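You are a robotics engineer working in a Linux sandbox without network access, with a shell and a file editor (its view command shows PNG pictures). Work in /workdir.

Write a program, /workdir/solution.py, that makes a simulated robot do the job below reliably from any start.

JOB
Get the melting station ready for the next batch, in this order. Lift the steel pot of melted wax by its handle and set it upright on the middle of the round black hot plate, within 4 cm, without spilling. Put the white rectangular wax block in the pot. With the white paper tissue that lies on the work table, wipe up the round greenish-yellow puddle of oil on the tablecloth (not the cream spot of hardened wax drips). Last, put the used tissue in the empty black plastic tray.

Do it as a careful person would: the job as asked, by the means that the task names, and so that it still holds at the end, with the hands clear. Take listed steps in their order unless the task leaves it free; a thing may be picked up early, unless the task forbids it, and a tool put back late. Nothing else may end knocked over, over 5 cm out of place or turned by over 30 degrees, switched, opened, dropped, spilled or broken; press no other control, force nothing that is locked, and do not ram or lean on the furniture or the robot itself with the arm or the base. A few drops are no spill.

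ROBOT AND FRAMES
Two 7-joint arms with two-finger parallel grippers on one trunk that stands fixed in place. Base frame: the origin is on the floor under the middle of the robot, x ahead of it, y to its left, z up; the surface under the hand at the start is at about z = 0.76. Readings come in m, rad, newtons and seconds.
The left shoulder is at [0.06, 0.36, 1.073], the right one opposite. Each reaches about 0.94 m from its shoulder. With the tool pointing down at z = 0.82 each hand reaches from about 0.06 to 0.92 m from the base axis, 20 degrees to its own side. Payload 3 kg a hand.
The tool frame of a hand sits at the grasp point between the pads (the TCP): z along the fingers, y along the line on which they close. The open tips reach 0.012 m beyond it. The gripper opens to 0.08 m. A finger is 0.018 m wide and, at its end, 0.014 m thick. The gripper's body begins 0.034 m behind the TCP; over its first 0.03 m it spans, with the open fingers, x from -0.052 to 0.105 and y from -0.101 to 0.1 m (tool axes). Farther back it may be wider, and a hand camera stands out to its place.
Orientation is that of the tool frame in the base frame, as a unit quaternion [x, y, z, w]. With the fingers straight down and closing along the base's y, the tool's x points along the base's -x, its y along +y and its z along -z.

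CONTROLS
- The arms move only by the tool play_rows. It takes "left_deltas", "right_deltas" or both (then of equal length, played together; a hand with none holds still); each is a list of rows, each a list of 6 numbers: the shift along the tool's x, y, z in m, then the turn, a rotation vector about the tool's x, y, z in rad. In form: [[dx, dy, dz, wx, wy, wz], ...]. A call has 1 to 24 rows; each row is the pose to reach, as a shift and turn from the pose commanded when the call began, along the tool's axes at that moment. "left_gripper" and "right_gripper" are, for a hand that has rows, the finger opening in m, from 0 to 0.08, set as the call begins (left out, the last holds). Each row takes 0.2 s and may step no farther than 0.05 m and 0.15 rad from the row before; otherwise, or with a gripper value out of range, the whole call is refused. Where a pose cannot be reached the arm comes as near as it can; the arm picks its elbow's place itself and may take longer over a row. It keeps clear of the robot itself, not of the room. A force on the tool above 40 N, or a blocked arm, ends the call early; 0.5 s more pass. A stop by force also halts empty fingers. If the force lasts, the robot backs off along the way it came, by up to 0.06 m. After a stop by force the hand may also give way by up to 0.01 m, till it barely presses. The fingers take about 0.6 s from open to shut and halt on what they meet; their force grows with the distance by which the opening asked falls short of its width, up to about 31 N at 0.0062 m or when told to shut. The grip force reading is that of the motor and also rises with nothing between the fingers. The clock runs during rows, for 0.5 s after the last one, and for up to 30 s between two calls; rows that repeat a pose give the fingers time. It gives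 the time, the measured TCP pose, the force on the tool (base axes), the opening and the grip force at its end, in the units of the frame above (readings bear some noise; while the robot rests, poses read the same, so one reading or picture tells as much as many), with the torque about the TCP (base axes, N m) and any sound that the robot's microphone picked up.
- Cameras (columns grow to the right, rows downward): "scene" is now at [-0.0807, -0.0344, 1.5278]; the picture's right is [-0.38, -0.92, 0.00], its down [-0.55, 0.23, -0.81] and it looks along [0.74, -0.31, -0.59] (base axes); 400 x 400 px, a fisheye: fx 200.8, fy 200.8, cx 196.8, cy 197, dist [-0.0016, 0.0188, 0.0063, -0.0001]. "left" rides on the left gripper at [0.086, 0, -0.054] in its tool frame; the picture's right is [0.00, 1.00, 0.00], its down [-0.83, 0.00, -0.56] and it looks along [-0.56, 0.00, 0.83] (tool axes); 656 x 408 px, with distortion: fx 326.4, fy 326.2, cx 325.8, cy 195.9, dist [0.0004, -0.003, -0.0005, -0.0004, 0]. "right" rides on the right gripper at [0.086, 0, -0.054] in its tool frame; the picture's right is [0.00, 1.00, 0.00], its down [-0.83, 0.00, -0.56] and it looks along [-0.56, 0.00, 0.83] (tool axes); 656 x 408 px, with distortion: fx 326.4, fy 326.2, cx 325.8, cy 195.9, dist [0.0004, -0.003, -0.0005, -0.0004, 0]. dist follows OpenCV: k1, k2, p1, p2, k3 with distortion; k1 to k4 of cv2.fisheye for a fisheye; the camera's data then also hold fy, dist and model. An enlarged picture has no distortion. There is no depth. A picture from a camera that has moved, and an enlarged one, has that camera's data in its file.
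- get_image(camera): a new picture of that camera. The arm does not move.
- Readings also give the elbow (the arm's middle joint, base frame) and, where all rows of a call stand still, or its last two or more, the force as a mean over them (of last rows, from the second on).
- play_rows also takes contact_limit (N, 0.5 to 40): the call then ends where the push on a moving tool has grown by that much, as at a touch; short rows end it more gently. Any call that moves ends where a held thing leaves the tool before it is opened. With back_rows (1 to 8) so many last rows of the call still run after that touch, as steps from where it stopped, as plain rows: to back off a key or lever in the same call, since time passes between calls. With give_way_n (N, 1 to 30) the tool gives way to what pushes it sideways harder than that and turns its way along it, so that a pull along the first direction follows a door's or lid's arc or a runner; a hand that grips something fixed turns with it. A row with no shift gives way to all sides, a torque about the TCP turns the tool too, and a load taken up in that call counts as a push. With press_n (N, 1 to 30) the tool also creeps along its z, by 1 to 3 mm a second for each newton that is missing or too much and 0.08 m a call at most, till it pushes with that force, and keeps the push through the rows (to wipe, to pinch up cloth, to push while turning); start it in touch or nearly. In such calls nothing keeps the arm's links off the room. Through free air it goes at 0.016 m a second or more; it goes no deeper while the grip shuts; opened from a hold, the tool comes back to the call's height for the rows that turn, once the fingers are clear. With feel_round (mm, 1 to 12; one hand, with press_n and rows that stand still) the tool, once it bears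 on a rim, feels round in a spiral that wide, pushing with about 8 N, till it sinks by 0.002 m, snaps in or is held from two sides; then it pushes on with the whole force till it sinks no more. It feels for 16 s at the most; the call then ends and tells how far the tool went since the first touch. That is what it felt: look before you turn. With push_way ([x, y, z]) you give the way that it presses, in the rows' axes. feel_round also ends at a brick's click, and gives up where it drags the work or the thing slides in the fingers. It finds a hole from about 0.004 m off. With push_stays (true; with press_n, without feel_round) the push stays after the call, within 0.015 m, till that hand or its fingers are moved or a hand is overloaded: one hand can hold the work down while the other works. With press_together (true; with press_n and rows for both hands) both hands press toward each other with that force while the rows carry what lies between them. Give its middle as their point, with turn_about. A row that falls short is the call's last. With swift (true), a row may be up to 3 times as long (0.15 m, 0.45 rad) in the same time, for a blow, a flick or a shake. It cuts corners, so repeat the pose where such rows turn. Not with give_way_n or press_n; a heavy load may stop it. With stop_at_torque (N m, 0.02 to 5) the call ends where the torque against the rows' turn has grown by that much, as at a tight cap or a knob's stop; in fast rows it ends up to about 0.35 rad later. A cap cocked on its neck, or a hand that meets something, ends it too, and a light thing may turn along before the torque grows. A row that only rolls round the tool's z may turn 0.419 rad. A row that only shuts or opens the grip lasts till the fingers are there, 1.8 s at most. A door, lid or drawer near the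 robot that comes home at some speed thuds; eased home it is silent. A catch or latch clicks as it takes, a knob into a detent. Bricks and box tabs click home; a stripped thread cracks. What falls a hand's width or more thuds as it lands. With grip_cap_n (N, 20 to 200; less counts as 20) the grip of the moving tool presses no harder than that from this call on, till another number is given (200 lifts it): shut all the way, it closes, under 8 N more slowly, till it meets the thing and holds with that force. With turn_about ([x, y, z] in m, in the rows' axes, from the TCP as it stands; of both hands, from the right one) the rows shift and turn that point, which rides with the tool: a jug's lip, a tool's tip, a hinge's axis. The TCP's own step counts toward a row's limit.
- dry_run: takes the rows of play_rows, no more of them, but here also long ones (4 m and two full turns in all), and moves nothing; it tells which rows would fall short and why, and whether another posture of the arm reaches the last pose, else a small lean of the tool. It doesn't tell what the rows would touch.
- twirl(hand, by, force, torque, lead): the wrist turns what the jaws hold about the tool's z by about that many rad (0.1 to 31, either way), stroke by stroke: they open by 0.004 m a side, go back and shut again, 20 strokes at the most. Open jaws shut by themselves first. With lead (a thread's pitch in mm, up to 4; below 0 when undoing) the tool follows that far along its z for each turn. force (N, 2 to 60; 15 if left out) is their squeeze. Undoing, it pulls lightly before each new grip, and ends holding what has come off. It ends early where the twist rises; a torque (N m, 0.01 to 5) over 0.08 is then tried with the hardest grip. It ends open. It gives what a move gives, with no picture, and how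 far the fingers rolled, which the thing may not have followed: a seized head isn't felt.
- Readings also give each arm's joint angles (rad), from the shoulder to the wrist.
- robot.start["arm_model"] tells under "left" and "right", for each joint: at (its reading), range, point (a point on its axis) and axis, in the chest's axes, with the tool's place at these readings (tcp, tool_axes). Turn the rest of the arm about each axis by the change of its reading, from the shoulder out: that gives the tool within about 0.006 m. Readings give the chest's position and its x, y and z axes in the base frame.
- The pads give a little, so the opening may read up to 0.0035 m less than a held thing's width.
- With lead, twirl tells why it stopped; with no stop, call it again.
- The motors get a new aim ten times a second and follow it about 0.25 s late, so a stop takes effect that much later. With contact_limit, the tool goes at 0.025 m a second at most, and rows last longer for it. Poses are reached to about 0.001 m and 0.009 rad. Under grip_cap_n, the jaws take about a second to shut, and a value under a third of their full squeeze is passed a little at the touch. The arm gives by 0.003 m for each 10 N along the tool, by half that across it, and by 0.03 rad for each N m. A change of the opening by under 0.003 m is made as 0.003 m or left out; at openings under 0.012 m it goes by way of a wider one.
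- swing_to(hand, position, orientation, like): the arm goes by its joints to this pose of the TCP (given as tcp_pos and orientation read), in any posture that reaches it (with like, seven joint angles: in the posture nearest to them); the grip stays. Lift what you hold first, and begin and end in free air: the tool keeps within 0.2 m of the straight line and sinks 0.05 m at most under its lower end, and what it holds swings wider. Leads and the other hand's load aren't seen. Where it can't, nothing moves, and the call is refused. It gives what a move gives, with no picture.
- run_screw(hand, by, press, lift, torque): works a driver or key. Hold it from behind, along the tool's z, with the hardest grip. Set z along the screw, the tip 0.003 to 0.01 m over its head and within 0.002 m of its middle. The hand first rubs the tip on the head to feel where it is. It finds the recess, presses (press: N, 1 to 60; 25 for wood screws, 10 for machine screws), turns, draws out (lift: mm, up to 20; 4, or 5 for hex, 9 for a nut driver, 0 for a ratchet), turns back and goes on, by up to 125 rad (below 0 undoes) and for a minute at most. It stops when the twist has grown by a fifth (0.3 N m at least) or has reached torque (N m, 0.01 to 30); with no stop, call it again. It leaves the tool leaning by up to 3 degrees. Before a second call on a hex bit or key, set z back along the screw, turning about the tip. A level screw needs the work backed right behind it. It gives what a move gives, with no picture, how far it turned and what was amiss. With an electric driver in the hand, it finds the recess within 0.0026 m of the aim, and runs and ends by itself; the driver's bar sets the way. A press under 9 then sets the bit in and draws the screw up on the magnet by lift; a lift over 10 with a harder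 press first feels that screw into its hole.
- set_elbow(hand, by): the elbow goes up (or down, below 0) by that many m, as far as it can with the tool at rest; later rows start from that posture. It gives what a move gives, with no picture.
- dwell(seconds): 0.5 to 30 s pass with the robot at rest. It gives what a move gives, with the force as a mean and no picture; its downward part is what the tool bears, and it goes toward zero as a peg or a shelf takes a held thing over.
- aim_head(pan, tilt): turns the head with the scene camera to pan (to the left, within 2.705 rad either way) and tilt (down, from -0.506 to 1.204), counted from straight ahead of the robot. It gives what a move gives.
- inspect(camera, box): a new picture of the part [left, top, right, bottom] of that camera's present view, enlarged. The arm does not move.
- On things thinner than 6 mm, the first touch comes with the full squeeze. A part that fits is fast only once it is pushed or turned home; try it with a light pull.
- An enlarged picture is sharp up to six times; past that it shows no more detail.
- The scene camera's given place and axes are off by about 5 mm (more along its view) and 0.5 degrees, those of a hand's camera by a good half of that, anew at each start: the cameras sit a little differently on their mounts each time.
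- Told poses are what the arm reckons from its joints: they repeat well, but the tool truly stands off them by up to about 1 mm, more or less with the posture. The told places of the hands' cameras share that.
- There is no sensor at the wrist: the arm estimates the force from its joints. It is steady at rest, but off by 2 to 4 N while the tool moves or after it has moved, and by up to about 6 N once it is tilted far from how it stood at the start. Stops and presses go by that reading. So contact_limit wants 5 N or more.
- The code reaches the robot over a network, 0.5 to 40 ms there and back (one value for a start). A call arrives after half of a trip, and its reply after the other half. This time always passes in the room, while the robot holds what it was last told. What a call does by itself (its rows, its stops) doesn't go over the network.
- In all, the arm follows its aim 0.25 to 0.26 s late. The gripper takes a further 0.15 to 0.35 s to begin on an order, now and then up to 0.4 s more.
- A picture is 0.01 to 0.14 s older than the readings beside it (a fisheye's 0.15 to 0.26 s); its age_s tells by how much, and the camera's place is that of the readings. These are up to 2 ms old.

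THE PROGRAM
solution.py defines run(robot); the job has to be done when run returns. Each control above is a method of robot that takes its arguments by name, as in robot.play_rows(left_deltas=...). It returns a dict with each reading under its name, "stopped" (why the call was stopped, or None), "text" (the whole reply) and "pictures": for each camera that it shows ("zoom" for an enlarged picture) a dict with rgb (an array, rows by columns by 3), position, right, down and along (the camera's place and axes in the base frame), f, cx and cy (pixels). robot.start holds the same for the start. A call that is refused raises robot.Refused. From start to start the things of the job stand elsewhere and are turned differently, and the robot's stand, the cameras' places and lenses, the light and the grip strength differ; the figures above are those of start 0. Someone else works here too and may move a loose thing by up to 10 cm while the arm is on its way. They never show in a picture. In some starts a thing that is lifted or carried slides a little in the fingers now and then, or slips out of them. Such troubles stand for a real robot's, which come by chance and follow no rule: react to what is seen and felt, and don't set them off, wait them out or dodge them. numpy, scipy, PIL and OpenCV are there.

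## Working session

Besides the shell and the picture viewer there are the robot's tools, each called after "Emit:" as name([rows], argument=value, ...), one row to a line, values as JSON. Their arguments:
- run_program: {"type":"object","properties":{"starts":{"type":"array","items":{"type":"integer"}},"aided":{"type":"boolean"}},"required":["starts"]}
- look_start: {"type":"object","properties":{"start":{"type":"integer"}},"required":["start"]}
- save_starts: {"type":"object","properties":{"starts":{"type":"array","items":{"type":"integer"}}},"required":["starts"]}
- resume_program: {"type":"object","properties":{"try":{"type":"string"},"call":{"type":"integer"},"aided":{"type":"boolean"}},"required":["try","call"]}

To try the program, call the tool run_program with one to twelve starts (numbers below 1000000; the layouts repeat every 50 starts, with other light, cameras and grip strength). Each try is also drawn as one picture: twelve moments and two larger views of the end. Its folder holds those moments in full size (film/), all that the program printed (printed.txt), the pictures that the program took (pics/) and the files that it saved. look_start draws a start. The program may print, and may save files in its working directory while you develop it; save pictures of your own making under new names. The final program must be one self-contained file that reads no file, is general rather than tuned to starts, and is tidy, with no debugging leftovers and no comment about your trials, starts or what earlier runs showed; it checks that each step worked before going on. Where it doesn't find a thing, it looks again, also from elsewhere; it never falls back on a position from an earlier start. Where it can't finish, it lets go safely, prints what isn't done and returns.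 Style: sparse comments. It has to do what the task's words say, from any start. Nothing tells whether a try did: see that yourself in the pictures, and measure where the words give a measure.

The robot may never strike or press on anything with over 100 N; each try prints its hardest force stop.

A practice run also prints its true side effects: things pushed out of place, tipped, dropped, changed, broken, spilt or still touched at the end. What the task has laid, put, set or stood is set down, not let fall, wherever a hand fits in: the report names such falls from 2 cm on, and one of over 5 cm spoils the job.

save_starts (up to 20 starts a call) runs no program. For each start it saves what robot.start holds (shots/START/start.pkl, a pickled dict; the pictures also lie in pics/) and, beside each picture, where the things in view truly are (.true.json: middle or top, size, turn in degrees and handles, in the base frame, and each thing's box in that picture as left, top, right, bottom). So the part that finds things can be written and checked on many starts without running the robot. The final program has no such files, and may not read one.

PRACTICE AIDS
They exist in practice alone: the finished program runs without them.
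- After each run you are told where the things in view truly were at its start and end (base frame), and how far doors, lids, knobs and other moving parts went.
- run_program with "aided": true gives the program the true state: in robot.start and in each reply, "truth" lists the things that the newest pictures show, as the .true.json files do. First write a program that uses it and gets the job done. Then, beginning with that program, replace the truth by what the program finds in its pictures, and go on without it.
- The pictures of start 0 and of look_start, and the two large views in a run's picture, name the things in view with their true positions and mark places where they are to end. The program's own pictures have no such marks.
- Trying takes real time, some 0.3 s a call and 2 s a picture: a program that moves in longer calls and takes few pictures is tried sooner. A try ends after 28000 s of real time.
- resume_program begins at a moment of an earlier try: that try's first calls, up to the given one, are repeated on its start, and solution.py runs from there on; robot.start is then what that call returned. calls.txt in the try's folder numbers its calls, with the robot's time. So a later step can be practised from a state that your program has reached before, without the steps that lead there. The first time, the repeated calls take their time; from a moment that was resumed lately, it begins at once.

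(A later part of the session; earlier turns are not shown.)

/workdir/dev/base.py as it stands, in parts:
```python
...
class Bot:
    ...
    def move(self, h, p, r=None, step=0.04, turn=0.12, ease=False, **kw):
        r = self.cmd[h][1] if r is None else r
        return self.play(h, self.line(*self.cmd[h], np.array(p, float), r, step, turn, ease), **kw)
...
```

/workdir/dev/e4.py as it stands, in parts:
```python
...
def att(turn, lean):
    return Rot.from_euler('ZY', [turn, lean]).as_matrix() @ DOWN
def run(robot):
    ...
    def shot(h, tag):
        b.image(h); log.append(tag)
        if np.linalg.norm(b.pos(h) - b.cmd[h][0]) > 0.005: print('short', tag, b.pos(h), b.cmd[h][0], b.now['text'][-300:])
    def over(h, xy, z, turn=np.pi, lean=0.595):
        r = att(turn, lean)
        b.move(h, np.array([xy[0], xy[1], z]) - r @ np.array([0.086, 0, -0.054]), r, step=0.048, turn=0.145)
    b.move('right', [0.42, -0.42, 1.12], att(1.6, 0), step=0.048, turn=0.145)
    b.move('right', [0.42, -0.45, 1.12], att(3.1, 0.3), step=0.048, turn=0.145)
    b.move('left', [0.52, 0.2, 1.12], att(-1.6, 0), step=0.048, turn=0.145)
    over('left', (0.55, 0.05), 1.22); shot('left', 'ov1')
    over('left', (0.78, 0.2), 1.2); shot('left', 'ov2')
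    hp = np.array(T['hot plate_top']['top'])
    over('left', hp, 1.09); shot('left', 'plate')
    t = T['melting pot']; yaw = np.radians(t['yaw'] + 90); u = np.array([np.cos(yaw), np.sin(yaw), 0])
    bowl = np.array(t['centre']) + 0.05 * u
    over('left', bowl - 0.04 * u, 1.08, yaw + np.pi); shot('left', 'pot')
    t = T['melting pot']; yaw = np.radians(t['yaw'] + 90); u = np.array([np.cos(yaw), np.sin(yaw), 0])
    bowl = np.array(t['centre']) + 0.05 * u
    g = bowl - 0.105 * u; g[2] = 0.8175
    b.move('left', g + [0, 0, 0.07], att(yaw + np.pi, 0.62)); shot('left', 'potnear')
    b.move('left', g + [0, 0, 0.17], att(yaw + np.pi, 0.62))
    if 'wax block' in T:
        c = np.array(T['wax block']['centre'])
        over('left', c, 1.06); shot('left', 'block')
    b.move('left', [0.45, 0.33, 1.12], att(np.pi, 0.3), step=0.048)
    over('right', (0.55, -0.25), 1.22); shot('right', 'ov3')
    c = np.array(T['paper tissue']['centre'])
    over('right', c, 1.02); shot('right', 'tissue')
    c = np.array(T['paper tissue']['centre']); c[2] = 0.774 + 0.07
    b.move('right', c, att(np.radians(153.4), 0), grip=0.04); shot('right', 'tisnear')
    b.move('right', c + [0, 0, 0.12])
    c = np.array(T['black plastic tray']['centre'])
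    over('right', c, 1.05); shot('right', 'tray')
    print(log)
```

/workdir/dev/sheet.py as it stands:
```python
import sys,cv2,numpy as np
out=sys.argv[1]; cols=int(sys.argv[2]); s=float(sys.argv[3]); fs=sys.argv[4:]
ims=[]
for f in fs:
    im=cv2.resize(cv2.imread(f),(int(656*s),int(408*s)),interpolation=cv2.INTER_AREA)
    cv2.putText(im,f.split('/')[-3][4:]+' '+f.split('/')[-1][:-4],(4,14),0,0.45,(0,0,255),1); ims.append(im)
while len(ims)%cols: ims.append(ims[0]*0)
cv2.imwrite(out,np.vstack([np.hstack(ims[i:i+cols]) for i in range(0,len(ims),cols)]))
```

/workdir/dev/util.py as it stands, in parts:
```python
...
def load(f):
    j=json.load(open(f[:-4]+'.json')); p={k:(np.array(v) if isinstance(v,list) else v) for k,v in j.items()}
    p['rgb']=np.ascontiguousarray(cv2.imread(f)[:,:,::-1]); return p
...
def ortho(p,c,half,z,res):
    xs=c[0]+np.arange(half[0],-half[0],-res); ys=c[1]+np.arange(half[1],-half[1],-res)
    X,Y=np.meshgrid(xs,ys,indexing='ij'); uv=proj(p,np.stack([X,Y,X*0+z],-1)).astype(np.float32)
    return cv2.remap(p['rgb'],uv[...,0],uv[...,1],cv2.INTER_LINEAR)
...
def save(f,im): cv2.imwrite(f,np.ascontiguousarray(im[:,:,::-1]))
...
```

View /workdir/dev/t.png

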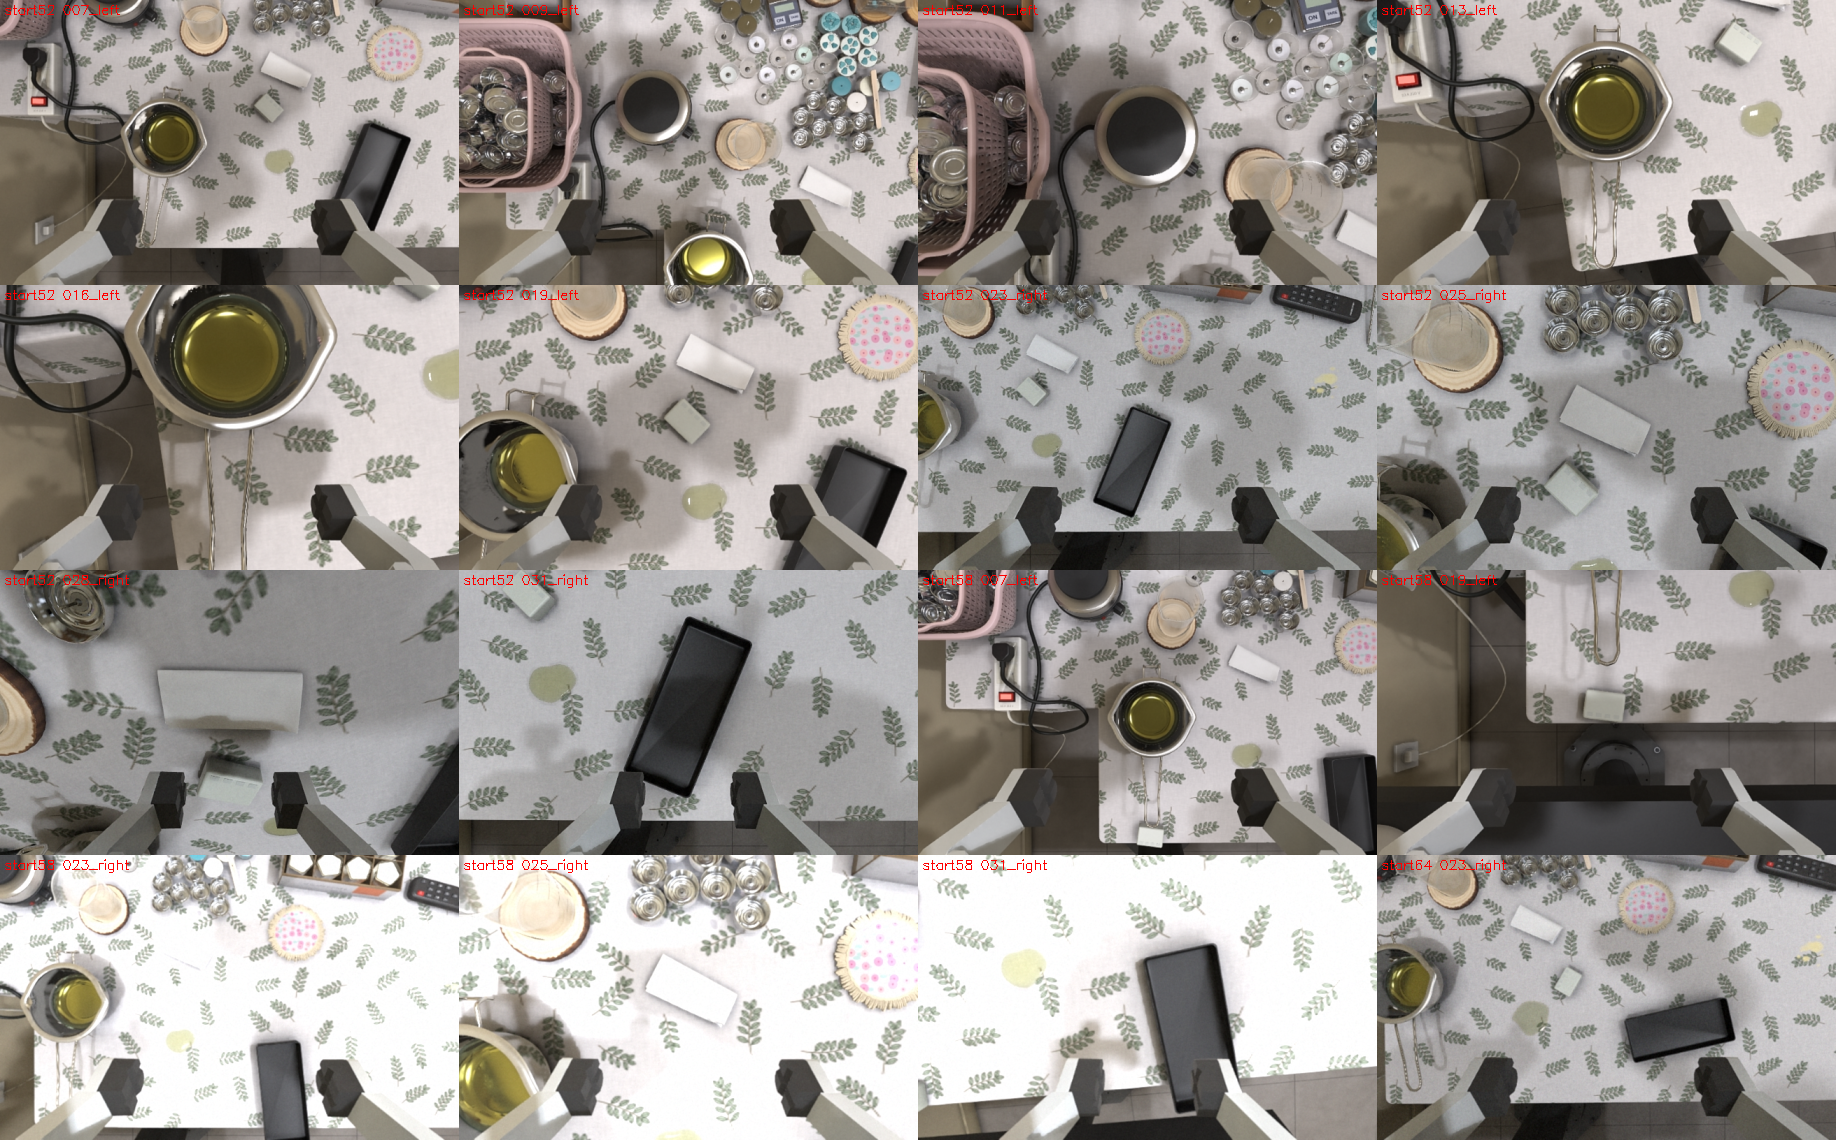

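```bash
cd /workdir; python3 - <<'E'
import pickle,numpy as np
for s in range(30):
    st=pickle.load(open(f'shots/{s}/start.pkl','rb')); o=[]
    for c in ['left','right','scene']:
        im=st['pictures'][c]['rgb'][:280].reshape(-1,3).astype(float); g=im.mean(1)
        a,b=np.percentile(g,[75,90]); m=(g>=a)&(g<=b)
        o.append(f"{c} {im[m].mean(0).round().astype(int)} sat {(im.min(1)>=250).mean():.2f}")
    print(s,' | '.join(o))
E
python3 - <<'E'
s=open('/workdir/dev/e4.py').read()
s=s.replace("over('right', c, 1.05); shot('right', 'tray')","over('right', c, 1.1, lean=0.3); shot('right', 'tray')")
s=s.replace("    b.move('left', [0.45, 0.33, 1.12]","""        t = T['wax block']; c = np.array(t['centre']); turn = (np.radians(t['yaw']) + 4.3) % np.pi - 4.3
        c[2] = 0.778
        b.move('left', c + [0, 0, 0.2], att(turn, 0)); b.move('left', c + [0, 0, 0.08]); shot('left', 'blocknear'); b.move('left', c + [0, 0, 0.25])
    c = np.array(T['paper tissue']['centre'])
    over('left', c, 1.05); shot('left', 'tissue')
    b.move('left', [0.45, 0.33, 1.12]""")
s=s.replace("    print(log)\n","    json.dump({'log': log, 'T': T}, open('log.json', 'w'))\n")
open('/workdir/dev/e4.py','w').write(s)
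E
cat dev/base.py dev/e4.py > solution.py
```

```text
0 left [203 196 193] sat 0.00 | right [183 179 177] sat 0.00 | scene [200 190 174] sat 0.00
1 left [216 205 194] sat 0.00 | right [218 207 200] sat 0.00 | scene [193 187 175] sat 0.00
2 left [191 192 199] sat 0.00 | right [197 193 198] sat 0.00 | scene [210 211 209] sat 0.03
3 left [151 152 155] sat 0.00 | right [211 214 219] sat 0.00 | scene [173 176 178] sat 0.00
4 left [173 178 187] sat 0.00 | right [191 198 207] sat 0.00 | scene [179 202 219] sat 0.01
5 left [188 182 178] sat 0.00 | right [220 212 209] sat 0.00 | scene [232 215 197] sat 0.03
6 left [178 173 172] sat 0.00 | right [231 219 211] sat 0.00 | scene [197 190 184] sat 0.02
7 left [161 161 164] sat 0.00 | right [205 206 212] sat 0.00 | scene [202 197 187] sat 0.02
8 left [176 157 144] sat 0.00 | right [179 165 154] sat 0.00 | scene [185 171 159] sat 0.00
9 left [162 153 143] sat 0.00 | right [191 187 185] sat 0.00 | scene [169 163 147] sat 0.00
10 left [157 148 142] sat 0.00 | right [183 203 210] sat 0.00 | scene [181 181 177] sat 0.00
11 left [155 150 154] sat 0.00 | right [177 181 188] sat 0.00 | scene [196 187 177] sat 0.01
12 left [174 169 167] sat 0.00 | right [173 171 172] sat 0.00 | scene [169 169 167] sat 0.00
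13 left [185 189 191] sat 0.00 | right [235 221 213] sat 0.00 | scene [202 195 180] sat 0.01
14 left [179 169 162] sat 0.00 | right [173 176 179] sat 0.00 | scene [163 168 171] sat 0.00
15 left [188 189 190] sat 0.01 | right [235 226 218] sat 0.01 | scene [182 183 180] sat 0.00
16 left [163 155 152] sat 0.00 | right [200 196 196] sat 0.00 | scene [200 195 187] sat 0.01
17 left [172 176 177] sat 0.00 | right [189 190 193] sat 0.00 | scene [184 179 173] sat 0.02
18 left [181 176 172] sat 0.00 | right [178 177 177] sat 0.00 | scene [207 210 195] sat 0.03
19 left [164 161 158] sat 0.00 | right [196 193 191] sat 0.00 | scene [212 199 181] sat 0.01
20 left [207 187 176] sat 0.00 | right [226 216 208] sat 0.00 | scene [206 193 180] sat 0.01
21 left [197 189 174] sat 0.00 | right [204 197 188] sat 0.00 | scene [200 191 176] sat 0.02
22 left [185 179 177] sat 0.00 | right [233 234 239] sat 0.01 | scene [201 197 193] sat 0.02
23 left [198 195 190] sat 0.00 | right [225 216 209] sat 0.00 | scene [212 204 188] sat 0.00
24 left [177 177 177] sat 0.00 | right [217 218 221] sat 0.00 | scene [189 202 206] sat 0.01
25 left [208 208 210] sat 0.00 | right [180 186 193] sat 0.00 | scene [143 139 137] sat 0.00
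26 left [197 205 219] sat 0.00 | right [185 190 204] sat 0.00 | scene [208 208 199] sat 0.04
27 left [157 161 163] sat 0.00 | right [180 192 202] sat 0.00 | scene [187 195 198] sat 0.02
28 left [206 206 209] sat 0.01 | right [186 187 193] sat 0.00 | scene [185 184 177] sat 0.00
29 left [173 165 164] sat 0.00 | right [180 177 179] sat 0.00 | scene [179 182 180] sat 0.00
```

Emit:
run_program(starts=[50,51,57,62,66,69,73,76,77,79], aided=true)

```text
start 50: the program ran to its end; ended at 42 s after 32 calls; force stops 0; side effects: none; picture: runs/014_start50/film.png
truly, at the start (base frame, m): melting pot middle [0.53, 0.09, 0.792], turned -90.0 degrees; hot plate top [0.83, 0.21, 0.832], turned -90.0 degrees; wax block middle [0.399, -0.159, 0.769], turned -121.0 degrees; paper tissue middle [0.681, -0.114, 0.767], its own corners [[0.685, -0.064, 0.766], [0.681, -0.064, 0.766], [0.681, -0.064, 0.767], [0.685, -0.065, 0.767]], 29% lying open; black plastic tray middle [0.458, -0.322, 0.772], turned -11.0 degrees; power strip switch middle [0.619, 0.362, 0.79], turned to 12.0 degrees (shut -12.0, open 12.0); hot plate cord middle [0.638, 0.307, 0.749]; plastic beaker middle [0.768, 0.045, 0.816], turned -132.0 degrees; hot plate plug middle [0.7, 0.363, 0.79], turned -90.0 degrees; heat dial middle [0.786, 0.149, 0.782], turned to 0.0 degrees (shut 0.0, open 180.0); power strip middle [0.663, 0.363, 0.774], turned -90.0 degrees; empty tealight tin middle [0.763, 0.402, 0.847], turned -74.0 degrees; empty tealight tin middle [0.775, 0.406, 0.868], turned -93.0 degrees; empty tealight tin middle [0.801, 0.395, 0.872], turned -80.0 degrees; hot plate middle [0.83, 0.21, 0.796], turned -90.0 degrees; wood slice coaster middle [0.764, 0.049, 0.765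], turned -50.0 degrees
truly, at the end (base frame, m): melting pot middle [0.53, 0.09, 0.792], turned -90.0 degrees; hot plate top [0.83, 0.21, 0.832], turned -90.0 degrees; wax block middle [0.399, -0.159, 0.769], turned -121.0 degrees; paper tissue middle [0.681, -0.114, 0.767], its own corners [[0.685, -0.064, 0.766], [0.681, -0.064, 0.766], [0.681, -0.064, 0.767], [0.685, -0.065, 0.767]], 29% lying open; black plastic tray middle [0.458, -0.322, 0.772], turned -11.0 degrees; power strip middle [0.663, 0.363, 0.774], turned -90.0 degrees; hot plate cord middle [0.638, 0.307, 0.749]; fringed coaster middle [0.718, -0.334, 0.762], turned -90.0 degrees
truly, parts that move: power strip switch turns from -12 (shut) to 12 (open) degrees: 12 at the start, 12 to 12 on the way, 12 at the end; heat dial turns from 0 (shut) to 180 (open) degrees: 0 at the start, 0 to 0 on the way, 0 at the end

start 51: the program ran to its end; ended at 40 s after 32 calls; force stops 0; side effects: none; picture: runs/014_start51/film.png
truly, at the start (base frame, m): melting pot middle [0.58, 0.09, 0.792], turned -90.0 degrees; hot plate top [0.88, 0.21, 0.832], turned -90.0 degrees; wax block middle [0.454, -0.048, 0.769], turned -36.0 degrees; paper tissue middle [0.731, -0.114, 0.767], its own corners [[0.735, -0.064, 0.766], [0.731, -0.064, 0.766], [0.731, -0.064, 0.767], [0.735, -0.065, 0.767]], 29% lying open; black plastic tray middle [0.555, -0.38, 0.772], turned 62.0 degrees; power strip switch middle [0.669, 0.362, 0.79], turned to 12.0 degrees (shut -12.0, open 12.0); hot plate cord middle [0.688, 0.307, 0.749]; fringed coaster middle [0.768, -0.334, 0.762], turned -90.0 degrees; plastic beaker middle [0.818, 0.045, 0.816], turned -132.0 degrees; power strip middle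 [0.713, 0.363, 0.774], turned -90.0 degrees; hot plate plug middle [0.75, 0.363, 0.79], turned -90.0 degrees; heat dial middle [0.836, 0.149, 0.782], turned to 0.0 degrees (shut 0.0, open 180.0); wood slice coaster middle [0.814, 0.049, 0.765], turned -50.0 degrees
truly, at the end (base frame, m): melting pot middle [0.58, 0.09, 0.792], turned -90.0 degrees; hot plate top [0.88, 0.21, 0.832], turned -90.0 degrees; wax block middle [0.454, -0.048, 0.769], turned -36.0 degrees; paper tissue middle [0.731, -0.114, 0.767], its own corners [[0.735, -0.064, 0.766], [0.731, -0.064, 0.766], [0.731, -0.064, 0.767], [0.735, -0.065, 0.767]], 29% lying open; black plastic tray middle [0.555, -0.38, 0.772], turned 62.0 degrees; fringed coaster middle [0.768, -0.334, 0.762], turned -90.0 degrees; power strip middle [0.713, 0.363, 0.774], turned -90.0 degrees; hot plate cord middle [0.688, 0.307, 0.749]
truly, parts that move: power strip switch turns from -12 (shut) to 12 (open) degrees: 12 at the start, 12 to 12 on the way, 12 at the end; heat dial turns from 0 (shut) to 180 (open) degrees: 0 at the start, 0 to 0 on the way, 0 at the end

start 57: the program ran to its end; ended at 42 s after 32 calls; force stops 0; side effects: none; picture: runs/014_start57/film.png
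truly, at the start (base frame, m): melting pot middle [0.48, 0.04, 0.792], turned -90.0 degrees; hot plate top [0.78, 0.16, 0.832], turned -90.0 degrees; wax block middle [0.526, -0.077, 0.769], turned 88.0 degrees; paper tissue middle [0.631, -0.163, 0.767], its own corners [[0.635, -0.114, 0.766], [0.631, -0.114, 0.766], [0.631, -0.114, 0.767], [0.635, -0.114, 0.767]], 29% lying open; black plastic tray middle [0.394, -0.326, 0.772], turned 7.0 degrees; power strip switch middle [0.569, 0.313, 0.79], turned to 12.0 degrees (shut -12.0, open 12.0); hot plate plug middle [0.65, 0.313, 0.79], turned -90.0 degrees; power strip middle [0.613, 0.313, 0.774], turned -90.0 degrees; hot plate cord middle [0.588, 0.257, 0.749]; empty tealight tin middle [0.725, 0.356, 0.868], turned -93.0 degrees; empty tealight tin middle [0.713, 0.352, 0.847], turned -74.0 degrees; empty tealight tin middle [0.751, 0.345, 0.872], turned -80.0 degrees; empty tealight tin middle [0.703, 0.372, 0.84], turned -91.0 degrees; empty tealight tin middle [0.7, 0.396, 0.855], turned -90.0 degrees; empty tealight tin middle [0.699, 0.428, 0.87], turned -107.0 degrees; empty tealight tin middle [0.759, 0.37, 0.858], turned -88.0 degrees
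truly, at the end (base frame, m): melting pot middle [0.48, 0.04, 0.792], turned -90.0 degrees; hot plate top [0.78, 0.16, 0.832], turned -90.0 degrees; wax block middle [0.526, -0.077, 0.769], turned 88.0 degrees; paper tissue middle [0.631, -0.163, 0.767], its own corners [[0.635, -0.114, 0.766], [0.631, -0.114, 0.766], [0.631, -0.114, 0.767], [0.635, -0.114, 0.767]], 29% lying open; black plastic tray middle [0.394, -0.326, 0.772], turned 7.0 degrees; power strip middle [0.613, 0.313, 0.774], turned -90.0 degrees; hot plate cord middle [0.588, 0.257, 0.749]; small colander basket middle [0.756, 0.391, 0.84], turned -90.0 degrees; fringed coaster middle [0.668, -0.384, 0.762], turned -90.0 degrees; large colander basket middle [0.773, 0.381, 0.823], turned -90.0 degrees
truly, parts that move: power strip switch turns from -12 (shut) to 12 (open) degrees: 12 at the start, 12 to 12 on the way, 12 at the end; heat dial turns from 0 (shut) to 180 (open) degrees: 0 at the start, 0 to 0 on the way, 0 at the end

start 62: the program ran to its end; ended at 40 s after 32 calls; force stops 0; side effects: none; picture: runs/014_start62/film.png
truly, at the start (base frame, m): melting pot middle [0.437, 0.043, 0.792], turned -88.0 degrees; hot plate top [0.78, 0.16, 0.832], turned -90.0 degrees; wax block middle [0.3, -0.114, 0.769], turned -127.0 degrees; paper tissue middle [0.631, -0.163, 0.767], its own corners [[0.635, -0.114, 0.766], [0.631, -0.114, 0.766], [0.631, -0.114, 0.767], [0.635, -0.114, 0.767]], 29% lying open; black plastic tray middle [0.514, -0.403, 0.772], turned -74.0 degrees; plastic beaker middle [0.718, -0.005, 0.816], turned -132.0 degrees; heat dial middle [0.736, 0.1, 0.782], turned to 0.0 degrees (shut 0.0, open 180.0); hot plate middle [0.78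, 0.16, 0.796], turned -90.0 degrees; power strip switch middle [0.569, 0.313, 0.79], turned to 12.0 degrees (shut -12.0, open 12.0); empty tealight tin middle [0.751, 0.345, 0.872], turned -80.0 degrees; hot plate plug middle [0.65, 0.313, 0.79], turned -90.0 degrees; empty tealight tin middle [0.725, 0.356, 0.868], turned -93.0 degrees; empty tealight tin middle [0.713, 0.352, 0.847], turned -74.0 degrees; hot plate cord middle [0.588, 0.257, 0.749]; wood slice coaster middle [0.714, -0.001, 0.765], turned -50.0 degrees; power strip middle [0.613, 0.313, 0.774], turned -90.0 degrees
truly, at the end (base frame, m): melting pot middle [0.437, 0.043, 0.792], turned -88.0 degrees; hot plate top [0.78, 0.16, 0.832], turned -90.0 degrees; wax block middle [0.3, -0.114, 0.769], turned -127.0 degrees; paper tissue middle [0.631, -0.163, 0.767], its own corners [[0.635, -0.114, 0.766], [0.631, -0.114, 0.766], [0.631, -0.114, 0.767], [0.635, -0.114, 0.767]], 29% lying open; black plastic tray middle [0.514, -0.403, 0.772], turned -74.0 degrees; fringed coaster middle [0.668, -0.384, 0.762], turned -90.0 degrees; hot plate plug middle [0.65, 0.313, 0.79], turned -90.0 degrees; power strip middle [0.613, 0.313, 0.774], turned -90.0 degrees; empty tealight tin middle [0.751, 0.345, 0.872], turned -80.0 degrees; hot plate cord middle [0.588, 0.257, 0.749]; empty tealight tin middle [0.779, 0.365, 0.878], turned -76.0 degrees; glass votive candle middle [0.781, -0.432, 0.786], turned -48.0 degrees; wicked tealight tin middle [0.717, -0.231, 0.77], turned 4.0 degrees; glass votive candle middle [0.789, -0.38, 0.786], turned -84.0 degrees; empty tealight tin middle [0.771, 0.417, 0.873], turned -89.0 degrees; small colander basket middle [0.756, 0.391, 0.84], turned -90.0 degrees
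truly, parts that move: heat dial turns from 0 (shut) to 180 (open) degrees: 0 at the start, 0 to 0 on the way, 0 at the end; power strip switch turns from -12 (shut) to 12 (open) degrees: 12 at the start, 12 to 12 on the way, 12 at the end

start 66: the program ran to its end; ended at 41 s after 32 calls; force stops 0; side effects: none; picture: runs/014_start66/film.png
truly, at the start (base frame, m): melting pot middle [0.53, 0.09, 0.792], turned -90.0 degrees; hot plate top [0.83, 0.21, 0.832], turned -90.0 degrees; wax block middle [0.34, -0.172, 0.769], turned -90.0 degrees; paper tissue middle [0.681, -0.114, 0.767], its own corners [[0.685, -0.064, 0.766], [0.681, -0.064, 0.766], [0.681, -0.064, 0.767], [0.685, -0.065, 0.767]], 29% lying open; black plastic tray middle [0.574, -0.484, 0.772], turned -149.0 degrees; power strip switch middle [0.619, 0.362, 0.79], turned to 12.0 degrees (shut -12.0, open 12.0); empty tealight tin middle [0.775, 0.406, 0.868], turned -93.0 degrees; empty tealight tin middle [0.801, 0.395, 0.872], turned -80.0 degrees; empty tealight tin middle [0.763, 0.402, 0.847], turned -74.0 degrees; hot plate plug middle [0.7, 0.363, 0.79], turned -90.0 degrees; empty tealight tin middle [0.753, 0.422, 0.84], turned -91.0 degrees; power strip middle [0.663, 0.363, 0.774], turned -90.0 degrees; empty tealight tin middle [0.75, 0.446, 0.855], turned -90.0 degrees; hot plate cord middle [0.638, 0.307, 0.749]; empty tealight tin middle [0.749, 0.478, 0.87], turned -107.0 degrees; empty tealight tin middle [0.829, 0.415, 0.878], turned -76.0 degrees
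truly, at the end (base frame, m): melting pot middle [0.53, 0.09, 0.792], turned -90.0 degrees; hot plate top [0.83, 0.21, 0.832], turned -90.0 degrees; wax block middle [0.34, -0.172, 0.769], turned -90.0 degrees; paper tissue middle [0.681, -0.114, 0.767], its own corners [[0.685, -0.064, 0.766], [0.681, -0.064, 0.766], [0.681, -0.064, 0.767], [0.685, -0.065, 0.767]], 29% lying open; black plastic tray middle [0.574, -0.484, 0.772], turned -149.0 degrees; fringed coaster middle [0.718, -0.334, 0.762], turned -90.0 degrees; remote control middle [0.785, -0.64, 0.769], turned -15.0 degrees; power strip middle [0.663, 0.363, 0.774], turned -90.0 degrees; hot plate plug middle [0.7, 0.363, 0.79], turned -90.0 degrees; glass votive candle middle [0.831, -0.382, 0.786], turned -48.0 degrees; empty tealight tin middle [0.749, 0.478, 0.87], turned -107.0 degrees; hot plate cord middle [0.638, 0.307, 0.749]; empty tealight tin middle [0.775, 0.406, 0.868], turned -93.0 degrees; glass votive candle middle [0.839, -0.33, 0.786], turned -84.0 degrees; empty tealight tin middle [0.801, 0.395, 0.872], turned -80.0 degrees; empty tealight tin middle [0.786, 0.452, 0.86], turned 172.0 degrees
truly, parts that move: power strip switch turns from -12 (shut) to 12 (open) degrees: 12 at the start, 12 to 12 on the way, 12 at the end; heat dial turns from 0 (shut) to 180 (open) degrees: 0 at the start, 0 to 0 on the way, 0 at the end

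start 69: the program ran to its end; ended at 41 s after 32 calls; force stops 0; side effects: none; picture: runs/014_start69/film.png
truly, at the start (base frame, m): melting pot middle [0.53, 0.14, 0.792], turned -90.0 degrees; hot plate top [0.83, 0.26, 0.832], turned -90.0 degrees; wax block middle [0.458, 0.04, 0.769], turned -178.0 degrees; paper tissue middle [0.681, -0.064, 0.767], its own corners [[0.685, -0.014, 0.766], [0.681, -0.014, 0.766], [0.681, -0.014, 0.767], [0.685, -0.015, 0.767]], 29% lying open; black plastic tray middle [0.48, -0.396, 0.772], turned 16.0 degrees; power strip switch middle [0.619, 0.412, 0.79], turned to 12.0 degrees (shut -12.0, open 12.0); hot plate plug middle [0.7, 0.413, 0.79], turned -90.0 degrees; hot plate cord middle [0.638, 0.357, 0.749]; plastic beaker middle [0.768, 0.095, 0.816], turned -132.0 degrees; heat dial middle [0.786, 0.199, 0.782], turned to 0.0 degrees (shut 0.0, open 180.0); power strip middle [0.663, 0.413, 0.774], turned -90.0 degrees; empty tealight tin middle [0.763, 0.452, 0.847], turned -74.0 degrees; empty tealight tin middle [0.775, 0.456, 0.868], turned -93.0 degrees; empty tealight tin middle [0.801, 0.445, 0.872], turned -80.0 degrees; hot plate middle [0.83, 0.26, 0.796], turned -90.0 degrees; empty tealight tin middle [0.753, 0.472, 0.84], turned -91.0 degrees
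truly, at the end (base frame, m): melting pot middle [0.53, 0.14, 0.792], turned -90.0 degrees; hot plate top [0.83, 0.26, 0.832], turned -90.0 degrees; wax block middle [0.458, 0.04, 0.769], turned -178.0 degrees; paper tissue middle [0.681, -0.064, 0.767], its own corners [[0.685, -0.014, 0.766], [0.681, -0.014, 0.766], [0.681, -0.014, 0.767], [0.685, -0.015, 0.767]], 29% lying open; black plastic tray middle [0.48, -0.396, 0.772], turned 16.0 degrees; power strip middle [0.663, 0.413, 0.774], turned -90.0 degrees; fringed coaster middle [0.718, -0.284, 0.762], turned -90.0 degrees; hot plate plug middle [0.7, 0.413, 0.79], turned -90.0 degrees; hot plate cord middle [0.638, 0.357, 0.749]
truly, parts that move: power strip switch turns from -12 (shut) to 12 (open) degrees: 12 at the start, 12 to 12 on the way, 12 at the end; heat dial turns from 0 (shut) to 180 (open) degrees: 0 at the start, 0 to 0 on the way, 0 at the end

start 73: the program ran to its end; ended at 43 s after 32 calls; force stops 0; side effects: none; picture: runs/014_start73/film.png
truly, at the start (base frame, m): melting pot middle [0.495, 0.129, 0.792], turned -88.0 degrees; hot plate top [0.83, 0.21, 0.832], turned -90.0 degrees; wax block middle [0.398, -0.153, 0.769], turned 49.0 degrees; paper tissue middle [0.681, -0.114, 0.767], its own corners [[0.685, -0.064, 0.766], [0.681, -0.064, 0.766], [0.681, -0.064, 0.767], [0.685, -0.065, 0.767]], 29% lying open; black plastic tray middle [0.464, -0.429, 0.772], turned 104.0 degrees; fringed coaster middle [0.718, -0.334, 0.762], turned -90.0 degrees; power strip switch middle [0.619, 0.362, 0.79], turned to 12.0 degrees (shut -12.0, open 12.0); wicked tealight tin middle [0.767, -0.181, 0.77], turned 4.0 degrees; hot plate cord middle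 [0.638, 0.307, 0.749]; hot plate plug middle [0.7, 0.363, 0.79], turned -90.0 degrees; power strip middle [0.663, 0.363, 0.774], turned -90.0 degrees; wicked tealight tin middle [0.798, -0.143, 0.771], turned -157.0 degrees; wicked tealight tin middle [0.806, -0.181, 0.77], turned 17.0 degrees; wicked tealight tin middle [0.775, -0.068, 0.77], turned 126.0 degrees; empty tealight tin middle [0.775, 0.406, 0.868], turned -93.0 degrees; wicked tealight tin middle [0.794, -0.103, 0.77], turned -57.0 degrees
truly, at the end (base frame, m): melting pot middle [0.495, 0.129, 0.792], turned -88.0 degrees; hot plate top [0.83, 0.21, 0.832], turned -90.0 degrees; wax block middle [0.398, -0.153, 0.769], turned 49.0 degrees; paper tissue middle [0.681, -0.114, 0.767], its own corners [[0.685, -0.064, 0.766], [0.681, -0.064, 0.766], [0.681, -0.064, 0.767], [0.685, -0.065, 0.767]], 29% lying open; black plastic tray middle [0.464, -0.429, 0.772], turned 104.0 degrees; power strip middle [0.663, 0.363, 0.774], turned -90.0 degrees; hot plate cord middle [0.638, 0.307, 0.749]; fringed coaster middle [0.718, -0.334, 0.762], turned -90.0 degrees
truly, parts that move: power strip switch turns from -12 (shut) to 12 (open) degrees: 12 at the start, 12 to 12 on the way, 12 at the end; heat dial turns from 0 (shut) to 180 (open) degrees: 0 at the start, 0 to 0 on the way, 0 at the end

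start 76: the program ran to its end; ended at 43 s after 32 calls; force stops 0; side effects: none; picture: runs/014_start76/film.png
truly, at the start (base frame, m): melting pot middle [0.553, 0.142, 0.792], turned -92.0 degrees; hot plate top [0.88, 0.21, 0.832], turned -90.0 degrees; wax block middle [0.459, -0.077, 0.769], turned 23.0 degrees; paper tissue middle [0.731, -0.113, 0.767], its own corners [[0.735, -0.064, 0.766], [0.731, -0.064, 0.766], [0.731, -0.064, 0.767], [0.735, -0.064, 0.767]], 29% lying open; black plastic tray middle [0.566, -0.24, 0.772], turned 11.0 degrees; power strip switch middle [0.669, 0.363, 0.79], turned to 12.0 degrees (shut -12.0, open 12.0); hot plate plug middle [0.75, 0.363, 0.79], turned -90.0 degrees; empty tealight tin middle [0.825, 0.406, 0.868], turned -93.0 degrees; empty tealight tin middle [0.813, 0.402, 0.847], turned -74.0 degrees; power strip middle [0.713, 0.363, 0.774], turned -90.0 degrees; hot plate cord middle [0.688, 0.307, 0.749]; empty tealight tin middle [0.851, 0.395, 0.872], turned -80.0 degrees; empty tealight tin middle [0.803, 0.422, 0.84], turned -91.0 degrees; empty tealight tin middle [0.8, 0.446, 0.855], turned -90.0 degrees; empty tealight tin middle [0.799, 0.478, 0.87], turned -107.0 degrees; empty tealight tin middle [0.879, 0.415, 0.878], turned -76.0 degrees
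truly, at the end (base frame, m): melting pot middle [0.553, 0.142, 0.792], turned -92.0 degrees; hot plate top [0.88, 0.21, 0.832], turned -90.0 degrees; wax block middle [0.459, -0.077, 0.769], turned 23.0 degrees; paper tissue middle [0.731, -0.113, 0.767], its own corners [[0.735, -0.064, 0.766], [0.731, -0.064, 0.766], [0.731, -0.064, 0.767], [0.735, -0.064, 0.767]], 29% lying open; black plastic tray middle [0.566, -0.24, 0.772], turned 11.0 degrees; fringed coaster middle [0.768, -0.334, 0.762], turned -90.0 degrees; wicked tealight tin middle [0.817, -0.181, 0.77], turned 4.0 degrees; power strip middle [0.713, 0.363, 0.774], turned -90.0 degrees; hot plate cord middle [0.688, 0.307, 0.749]; hot plate plug middle [0.75, 0.363, 0.79], turned -90.0 degrees; wicked tealight tin middle [0.856, -0.181, 0.77], turned 17.0 degrees; wicked tealight tin middle [0.848, -0.143, 0.771], turned -157.0 degrees; wicked tealight tin middle [0.825, -0.067, 0.77], turned 126.0 degrees; wicked tealight tin middle [0.844, -0.103, 0.77], turned -57.0 degrees
truly, parts that move: power strip switch turns from -12 (shut) to 12 (open) degrees: 12 at the start, 12 to 12 on the way, 12 at the end; heat dial turns from 0 (shut) to 180 (open) degrees: 0 at the start, 0 to 0 on the way, 0 at the end

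start 77: the program ran to its end; ended at 44 s after 32 calls; force stops 0; side effects: none; picture: runs/014_start77/film.png
truly, at the start (base frame, m): melting pot middle [0.587, 0.162, 0.792], turned -90.0 degrees; hot plate top [0.88, 0.26, 0.832], turned -90.0 degrees; wax block middle [0.647, -0.044, 0.769], turned 108.0 degrees; paper tissue middle [0.731, -0.064, 0.767], its own corners [[0.735, -0.014, 0.766], [0.731, -0.014, 0.766], [0.731, -0.014, 0.767], [0.735, -0.015, 0.767]], 29% lying open; black plastic tray middle [0.604, -0.276, 0.772], turned -179.0 degrees; fringed coaster middle [0.768, -0.284, 0.762], turned -90.0 degrees; power strip switch middle [0.669, 0.412, 0.79], turned to 12.0 degrees (shut -12.0, open 12.0); hot plate plug middle [0.75, 0.413, 0.79], turned -90.0 degrees; hot plate cord middle [0.688, 0.357, 0.749]; power strip middle [0.713, 0.413, 0.774], turned -90.0 degrees; wicked tealight tin middle [0.817, -0.131, 0.77], turned 4.0 degrees; plastic beaker middle [0.818, 0.095, 0.816], turned -132.0 degrees; empty tealight tin middle [0.825, 0.456, 0.868], turned -93.0 degrees; empty tealight tin middle [0.813, 0.452, 0.847], turned -74.0 degrees; heat dial middle [0.836, 0.199, 0.782], turned to 0.0 degrees (shut 0.0, open 180.0); empty tealight tin middle [0.851, 0.445, 0.872], turned -80.0 degrees
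truly, at the end (base frame, m): melting pot middle [0.587, 0.162, 0.792], turned -90.0 degrees; hot plate top [0.88, 0.26, 0.832], turned -90.0 degrees; wax block middle [0.647, -0.044, 0.769], turned 108.0 degrees; paper tissue middle [0.731, -0.064, 0.767], its own corners [[0.735, -0.014, 0.766], [0.731, -0.014, 0.766], [0.731, -0.014, 0.767], [0.735, -0.015, 0.767]], 29% lying open; black plastic tray middle [0.604, -0.276, 0.772], turned -179.0 degrees; fringed coaster middle [0.768, -0.284, 0.762], turned -90.0 degrees; wicked tealight tin middle [0.817, -0.131, 0.77], turned 4.0 degrees; glass votive candle middle [0.881, -0.332, 0.786], turned -48.0 degrees; glass votive candle middle [0.889, -0.28, 0.786], turned -84.0 degrees; wicked tealight tin middle [0.856, -0.131, 0.77], turned 17.0 degrees; hot plate cord middle [0.688, 0.357, 0.749]; wicked tealight tin middle [0.848, -0.093, 0.771], turned -157.0 degrees; power strip middle [0.713, 0.413, 0.774], turned -90.0 degrees
truly, parts that move: power strip switch turns from -12 (shut) to 12 (open) degrees: 12 at the start, 12 to 12 on the way, 12 at the end; heat dial turns from 0 (shut) to 180 (open) degrees: 0 at the start, 0 to 0 on the way, 0 at the end

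start 79: the program ran to its end; ended at 47 s after 32 calls; force stops 0; side effects: none; picture: runs/014_start79/film.png
truly, at the start (base frame, m): melting pot middle [0.53, 0.09, 0.792], turned -90.0 degrees; hot plate top [0.83, 0.21, 0.832], turned -90.0 degrees; wax block middle [0.401, -0.114, 0.769], turned 91.0 degrees; paper tissue middle [0.681, -0.114, 0.767], its own corners [[0.685, -0.064, 0.766], [0.681, -0.064, 0.766], [0.681, -0.064, 0.767], [0.685, -0.065, 0.767]], 29% lying open; black plastic tray middle [0.624, -0.464, 0.772], turned 2.0 degrees; empty tealight tin middle [0.775, 0.406, 0.868], turned -93.0 degrees; empty tealight tin middle [0.801, 0.395, 0.872], turned -80.0 degrees; fringed coaster middle [0.718, -0.334, 0.762], turned -90.0 degrees; power strip switch middle [0.619, 0.362, 0.79], turned to 12.0 degrees (shut -12.0, open 12.0); empty tealight tin middle [0.763, 0.402, 0.847], turned -74.0 degrees; hot plate plug middle [0.7, 0.363, 0.79], turned -90.0 degrees; empty tealight tin middle [0.753, 0.422, 0.84], turned -91.0 degrees; heat dial middle [0.786, 0.149, 0.782], turned to 0.0 degrees (shut 0.0, open 180.0); plastic beaker middle [0.768, 0.045, 0.816], turned -132.0 degrees; power strip middle [0.663, 0.363, 0.774], turned -90.0 degrees; hot plate cord middle [0.638, 0.307, 0.749]
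truly, at the end (base frame, m): melting pot middle [0.53, 0.09, 0.792], turned -90.0 degrees; hot plate top [0.83, 0.21, 0.832], turned -90.0 degrees; wax block middle [0.401, -0.114, 0.769], turned 91.0 degrees; paper tissue middle [0.681, -0.114, 0.767], its own corners [[0.685, -0.064, 0.766], [0.681, -0.064, 0.766], [0.681, -0.064, 0.767], [0.685, -0.065, 0.767]], 29% lying open; black plastic tray middle [0.624, -0.464, 0.772], turned 2.0 degrees; fringed coaster middle [0.718, -0.334, 0.762], turned -90.0 degrees; glass votive candle middle [0.831, -0.382, 0.786], turned -48.0 degrees; remote control middle [0.785, -0.64, 0.769], turned -15.0 degrees; glass votive candle middle [0.839, -0.33, 0.786], turned -84.0 degrees; power strip middle [0.663, 0.363, 0.774], turned -90.0 degrees; votive carton middle [0.879, -0.415, 0.783], turned -98.0 degrees; hot plate plug middle [0.7, 0.363, 0.79], turned -90.0 degrees; hot plate cord middle [0.638, 0.307, 0.749]; wicked tealight tin middle [0.767, -0.181, 0.77], turned 4.0 degrees
truly, parts that move: power strip switch turns from -12 (shut) to 12 (open) degrees: 12 at the start, 12 to 12 on the way, 12 at the end; heat dial turns from 0 (shut) to 180 (open) degrees: 0 at the start, 0 to 0 on the way, 0 at the end
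```

```bash
cd /workdir; cat > dev/data.py <<'E'
import json,glob,os,numpy as np,sys
sys.path.insert(0,'/workdir/dev')
from util import *
def truth(s):
    T={}
    for c in ['scene','left','right']:
        for t in json.load(open(f'/workdir/shots/{s%50}/pics/000_{c}.true.json'))['things']:
            T.setdefault(t['name']+('_top' if 'top' in t else ''),t)
    return T
def shots():
    out=[]
    for r in sorted(glob.glob('/workdir/runs/01[34]_*')):
        s=int(r.split('start')[1]); fs=[f for f in sorted(glob.glob(r+'/pics/*.png')) if '/000_' not in f]
        tags=['ov1','ov2','plate','pot','potnear','block','ov3','tissue','tisnear','tray'] if '013' in r else ['ov1','ov2','plate','pot','potnear','block','blocknear','ltissue','ov3','tissue','tisnear','tray']
        out+=[(s,t,f) for t,f in zip(tags,fs)]
    return out
E
ls runs/014_start50; python3 - <<'E'
import sys; sys.path.insert(0,'dev')
from data import *
o=[]
for s,t,f in shots():
    if t=='ov1' and s not in (52,64):
        off=np.array(truth(s)['hot plate_top']['top'][:2])-[.83,.21]
        f2=[g for a,b,g in shots() if a==s and b=='ov3'][0]
        c=off+[0.55,-0.15];h=(0.27,0.40)
        a=ortho(load(f),c,h,0.76,0.0018); b=ortho(load(f2),c,h,0.76,0.0018); a[:,200:]=b[:,200:]
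        cv2.putText(a,str(s),(4,14),0,0.5,(255,0,0),1); o.append(a)
save('dev/t.png',np.vstack([np.hstack(o[i:i+4]) for i in range(0,12,4)]))
E
```

```text
calls.txt
film
film.png
log.json
pics
printed.txt
solution.py
```

View /workdir/dev/t.png

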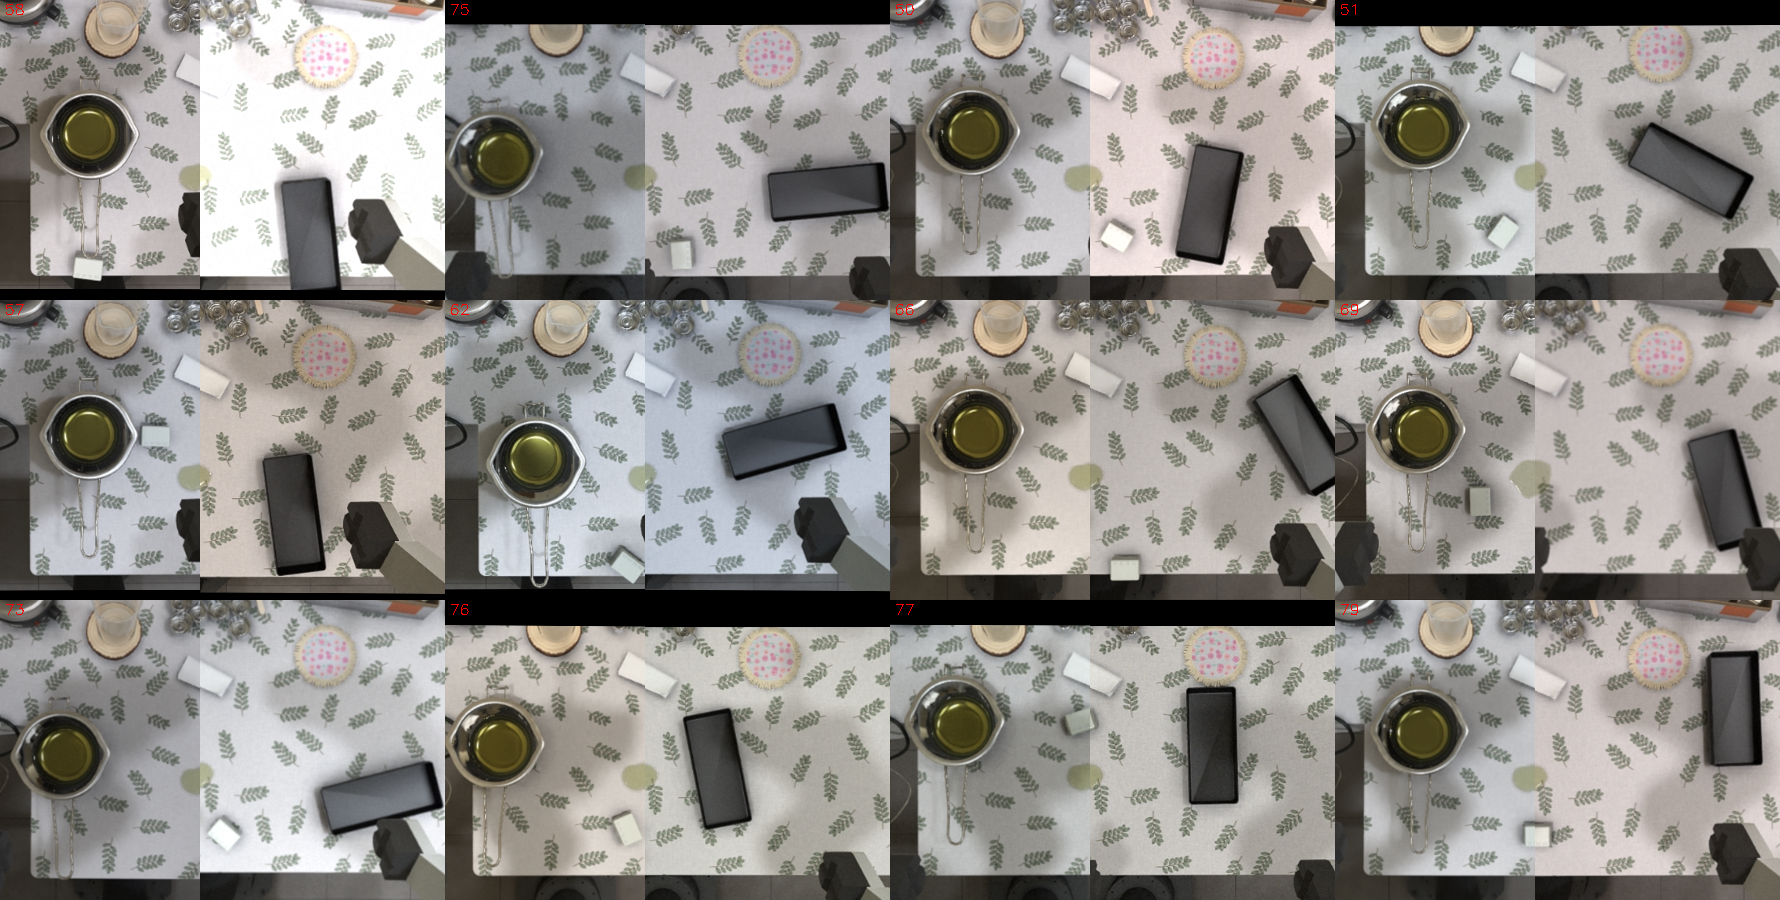

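```bash
cd /workdir; python3 dev/sheet.py dev/t.png 3 0.9 $(ls runs/014_start62/pics/*.png | grep -v scene | sed -n '2p;3p;6p;8p;9p;11p')
```

```text
(no output)
```

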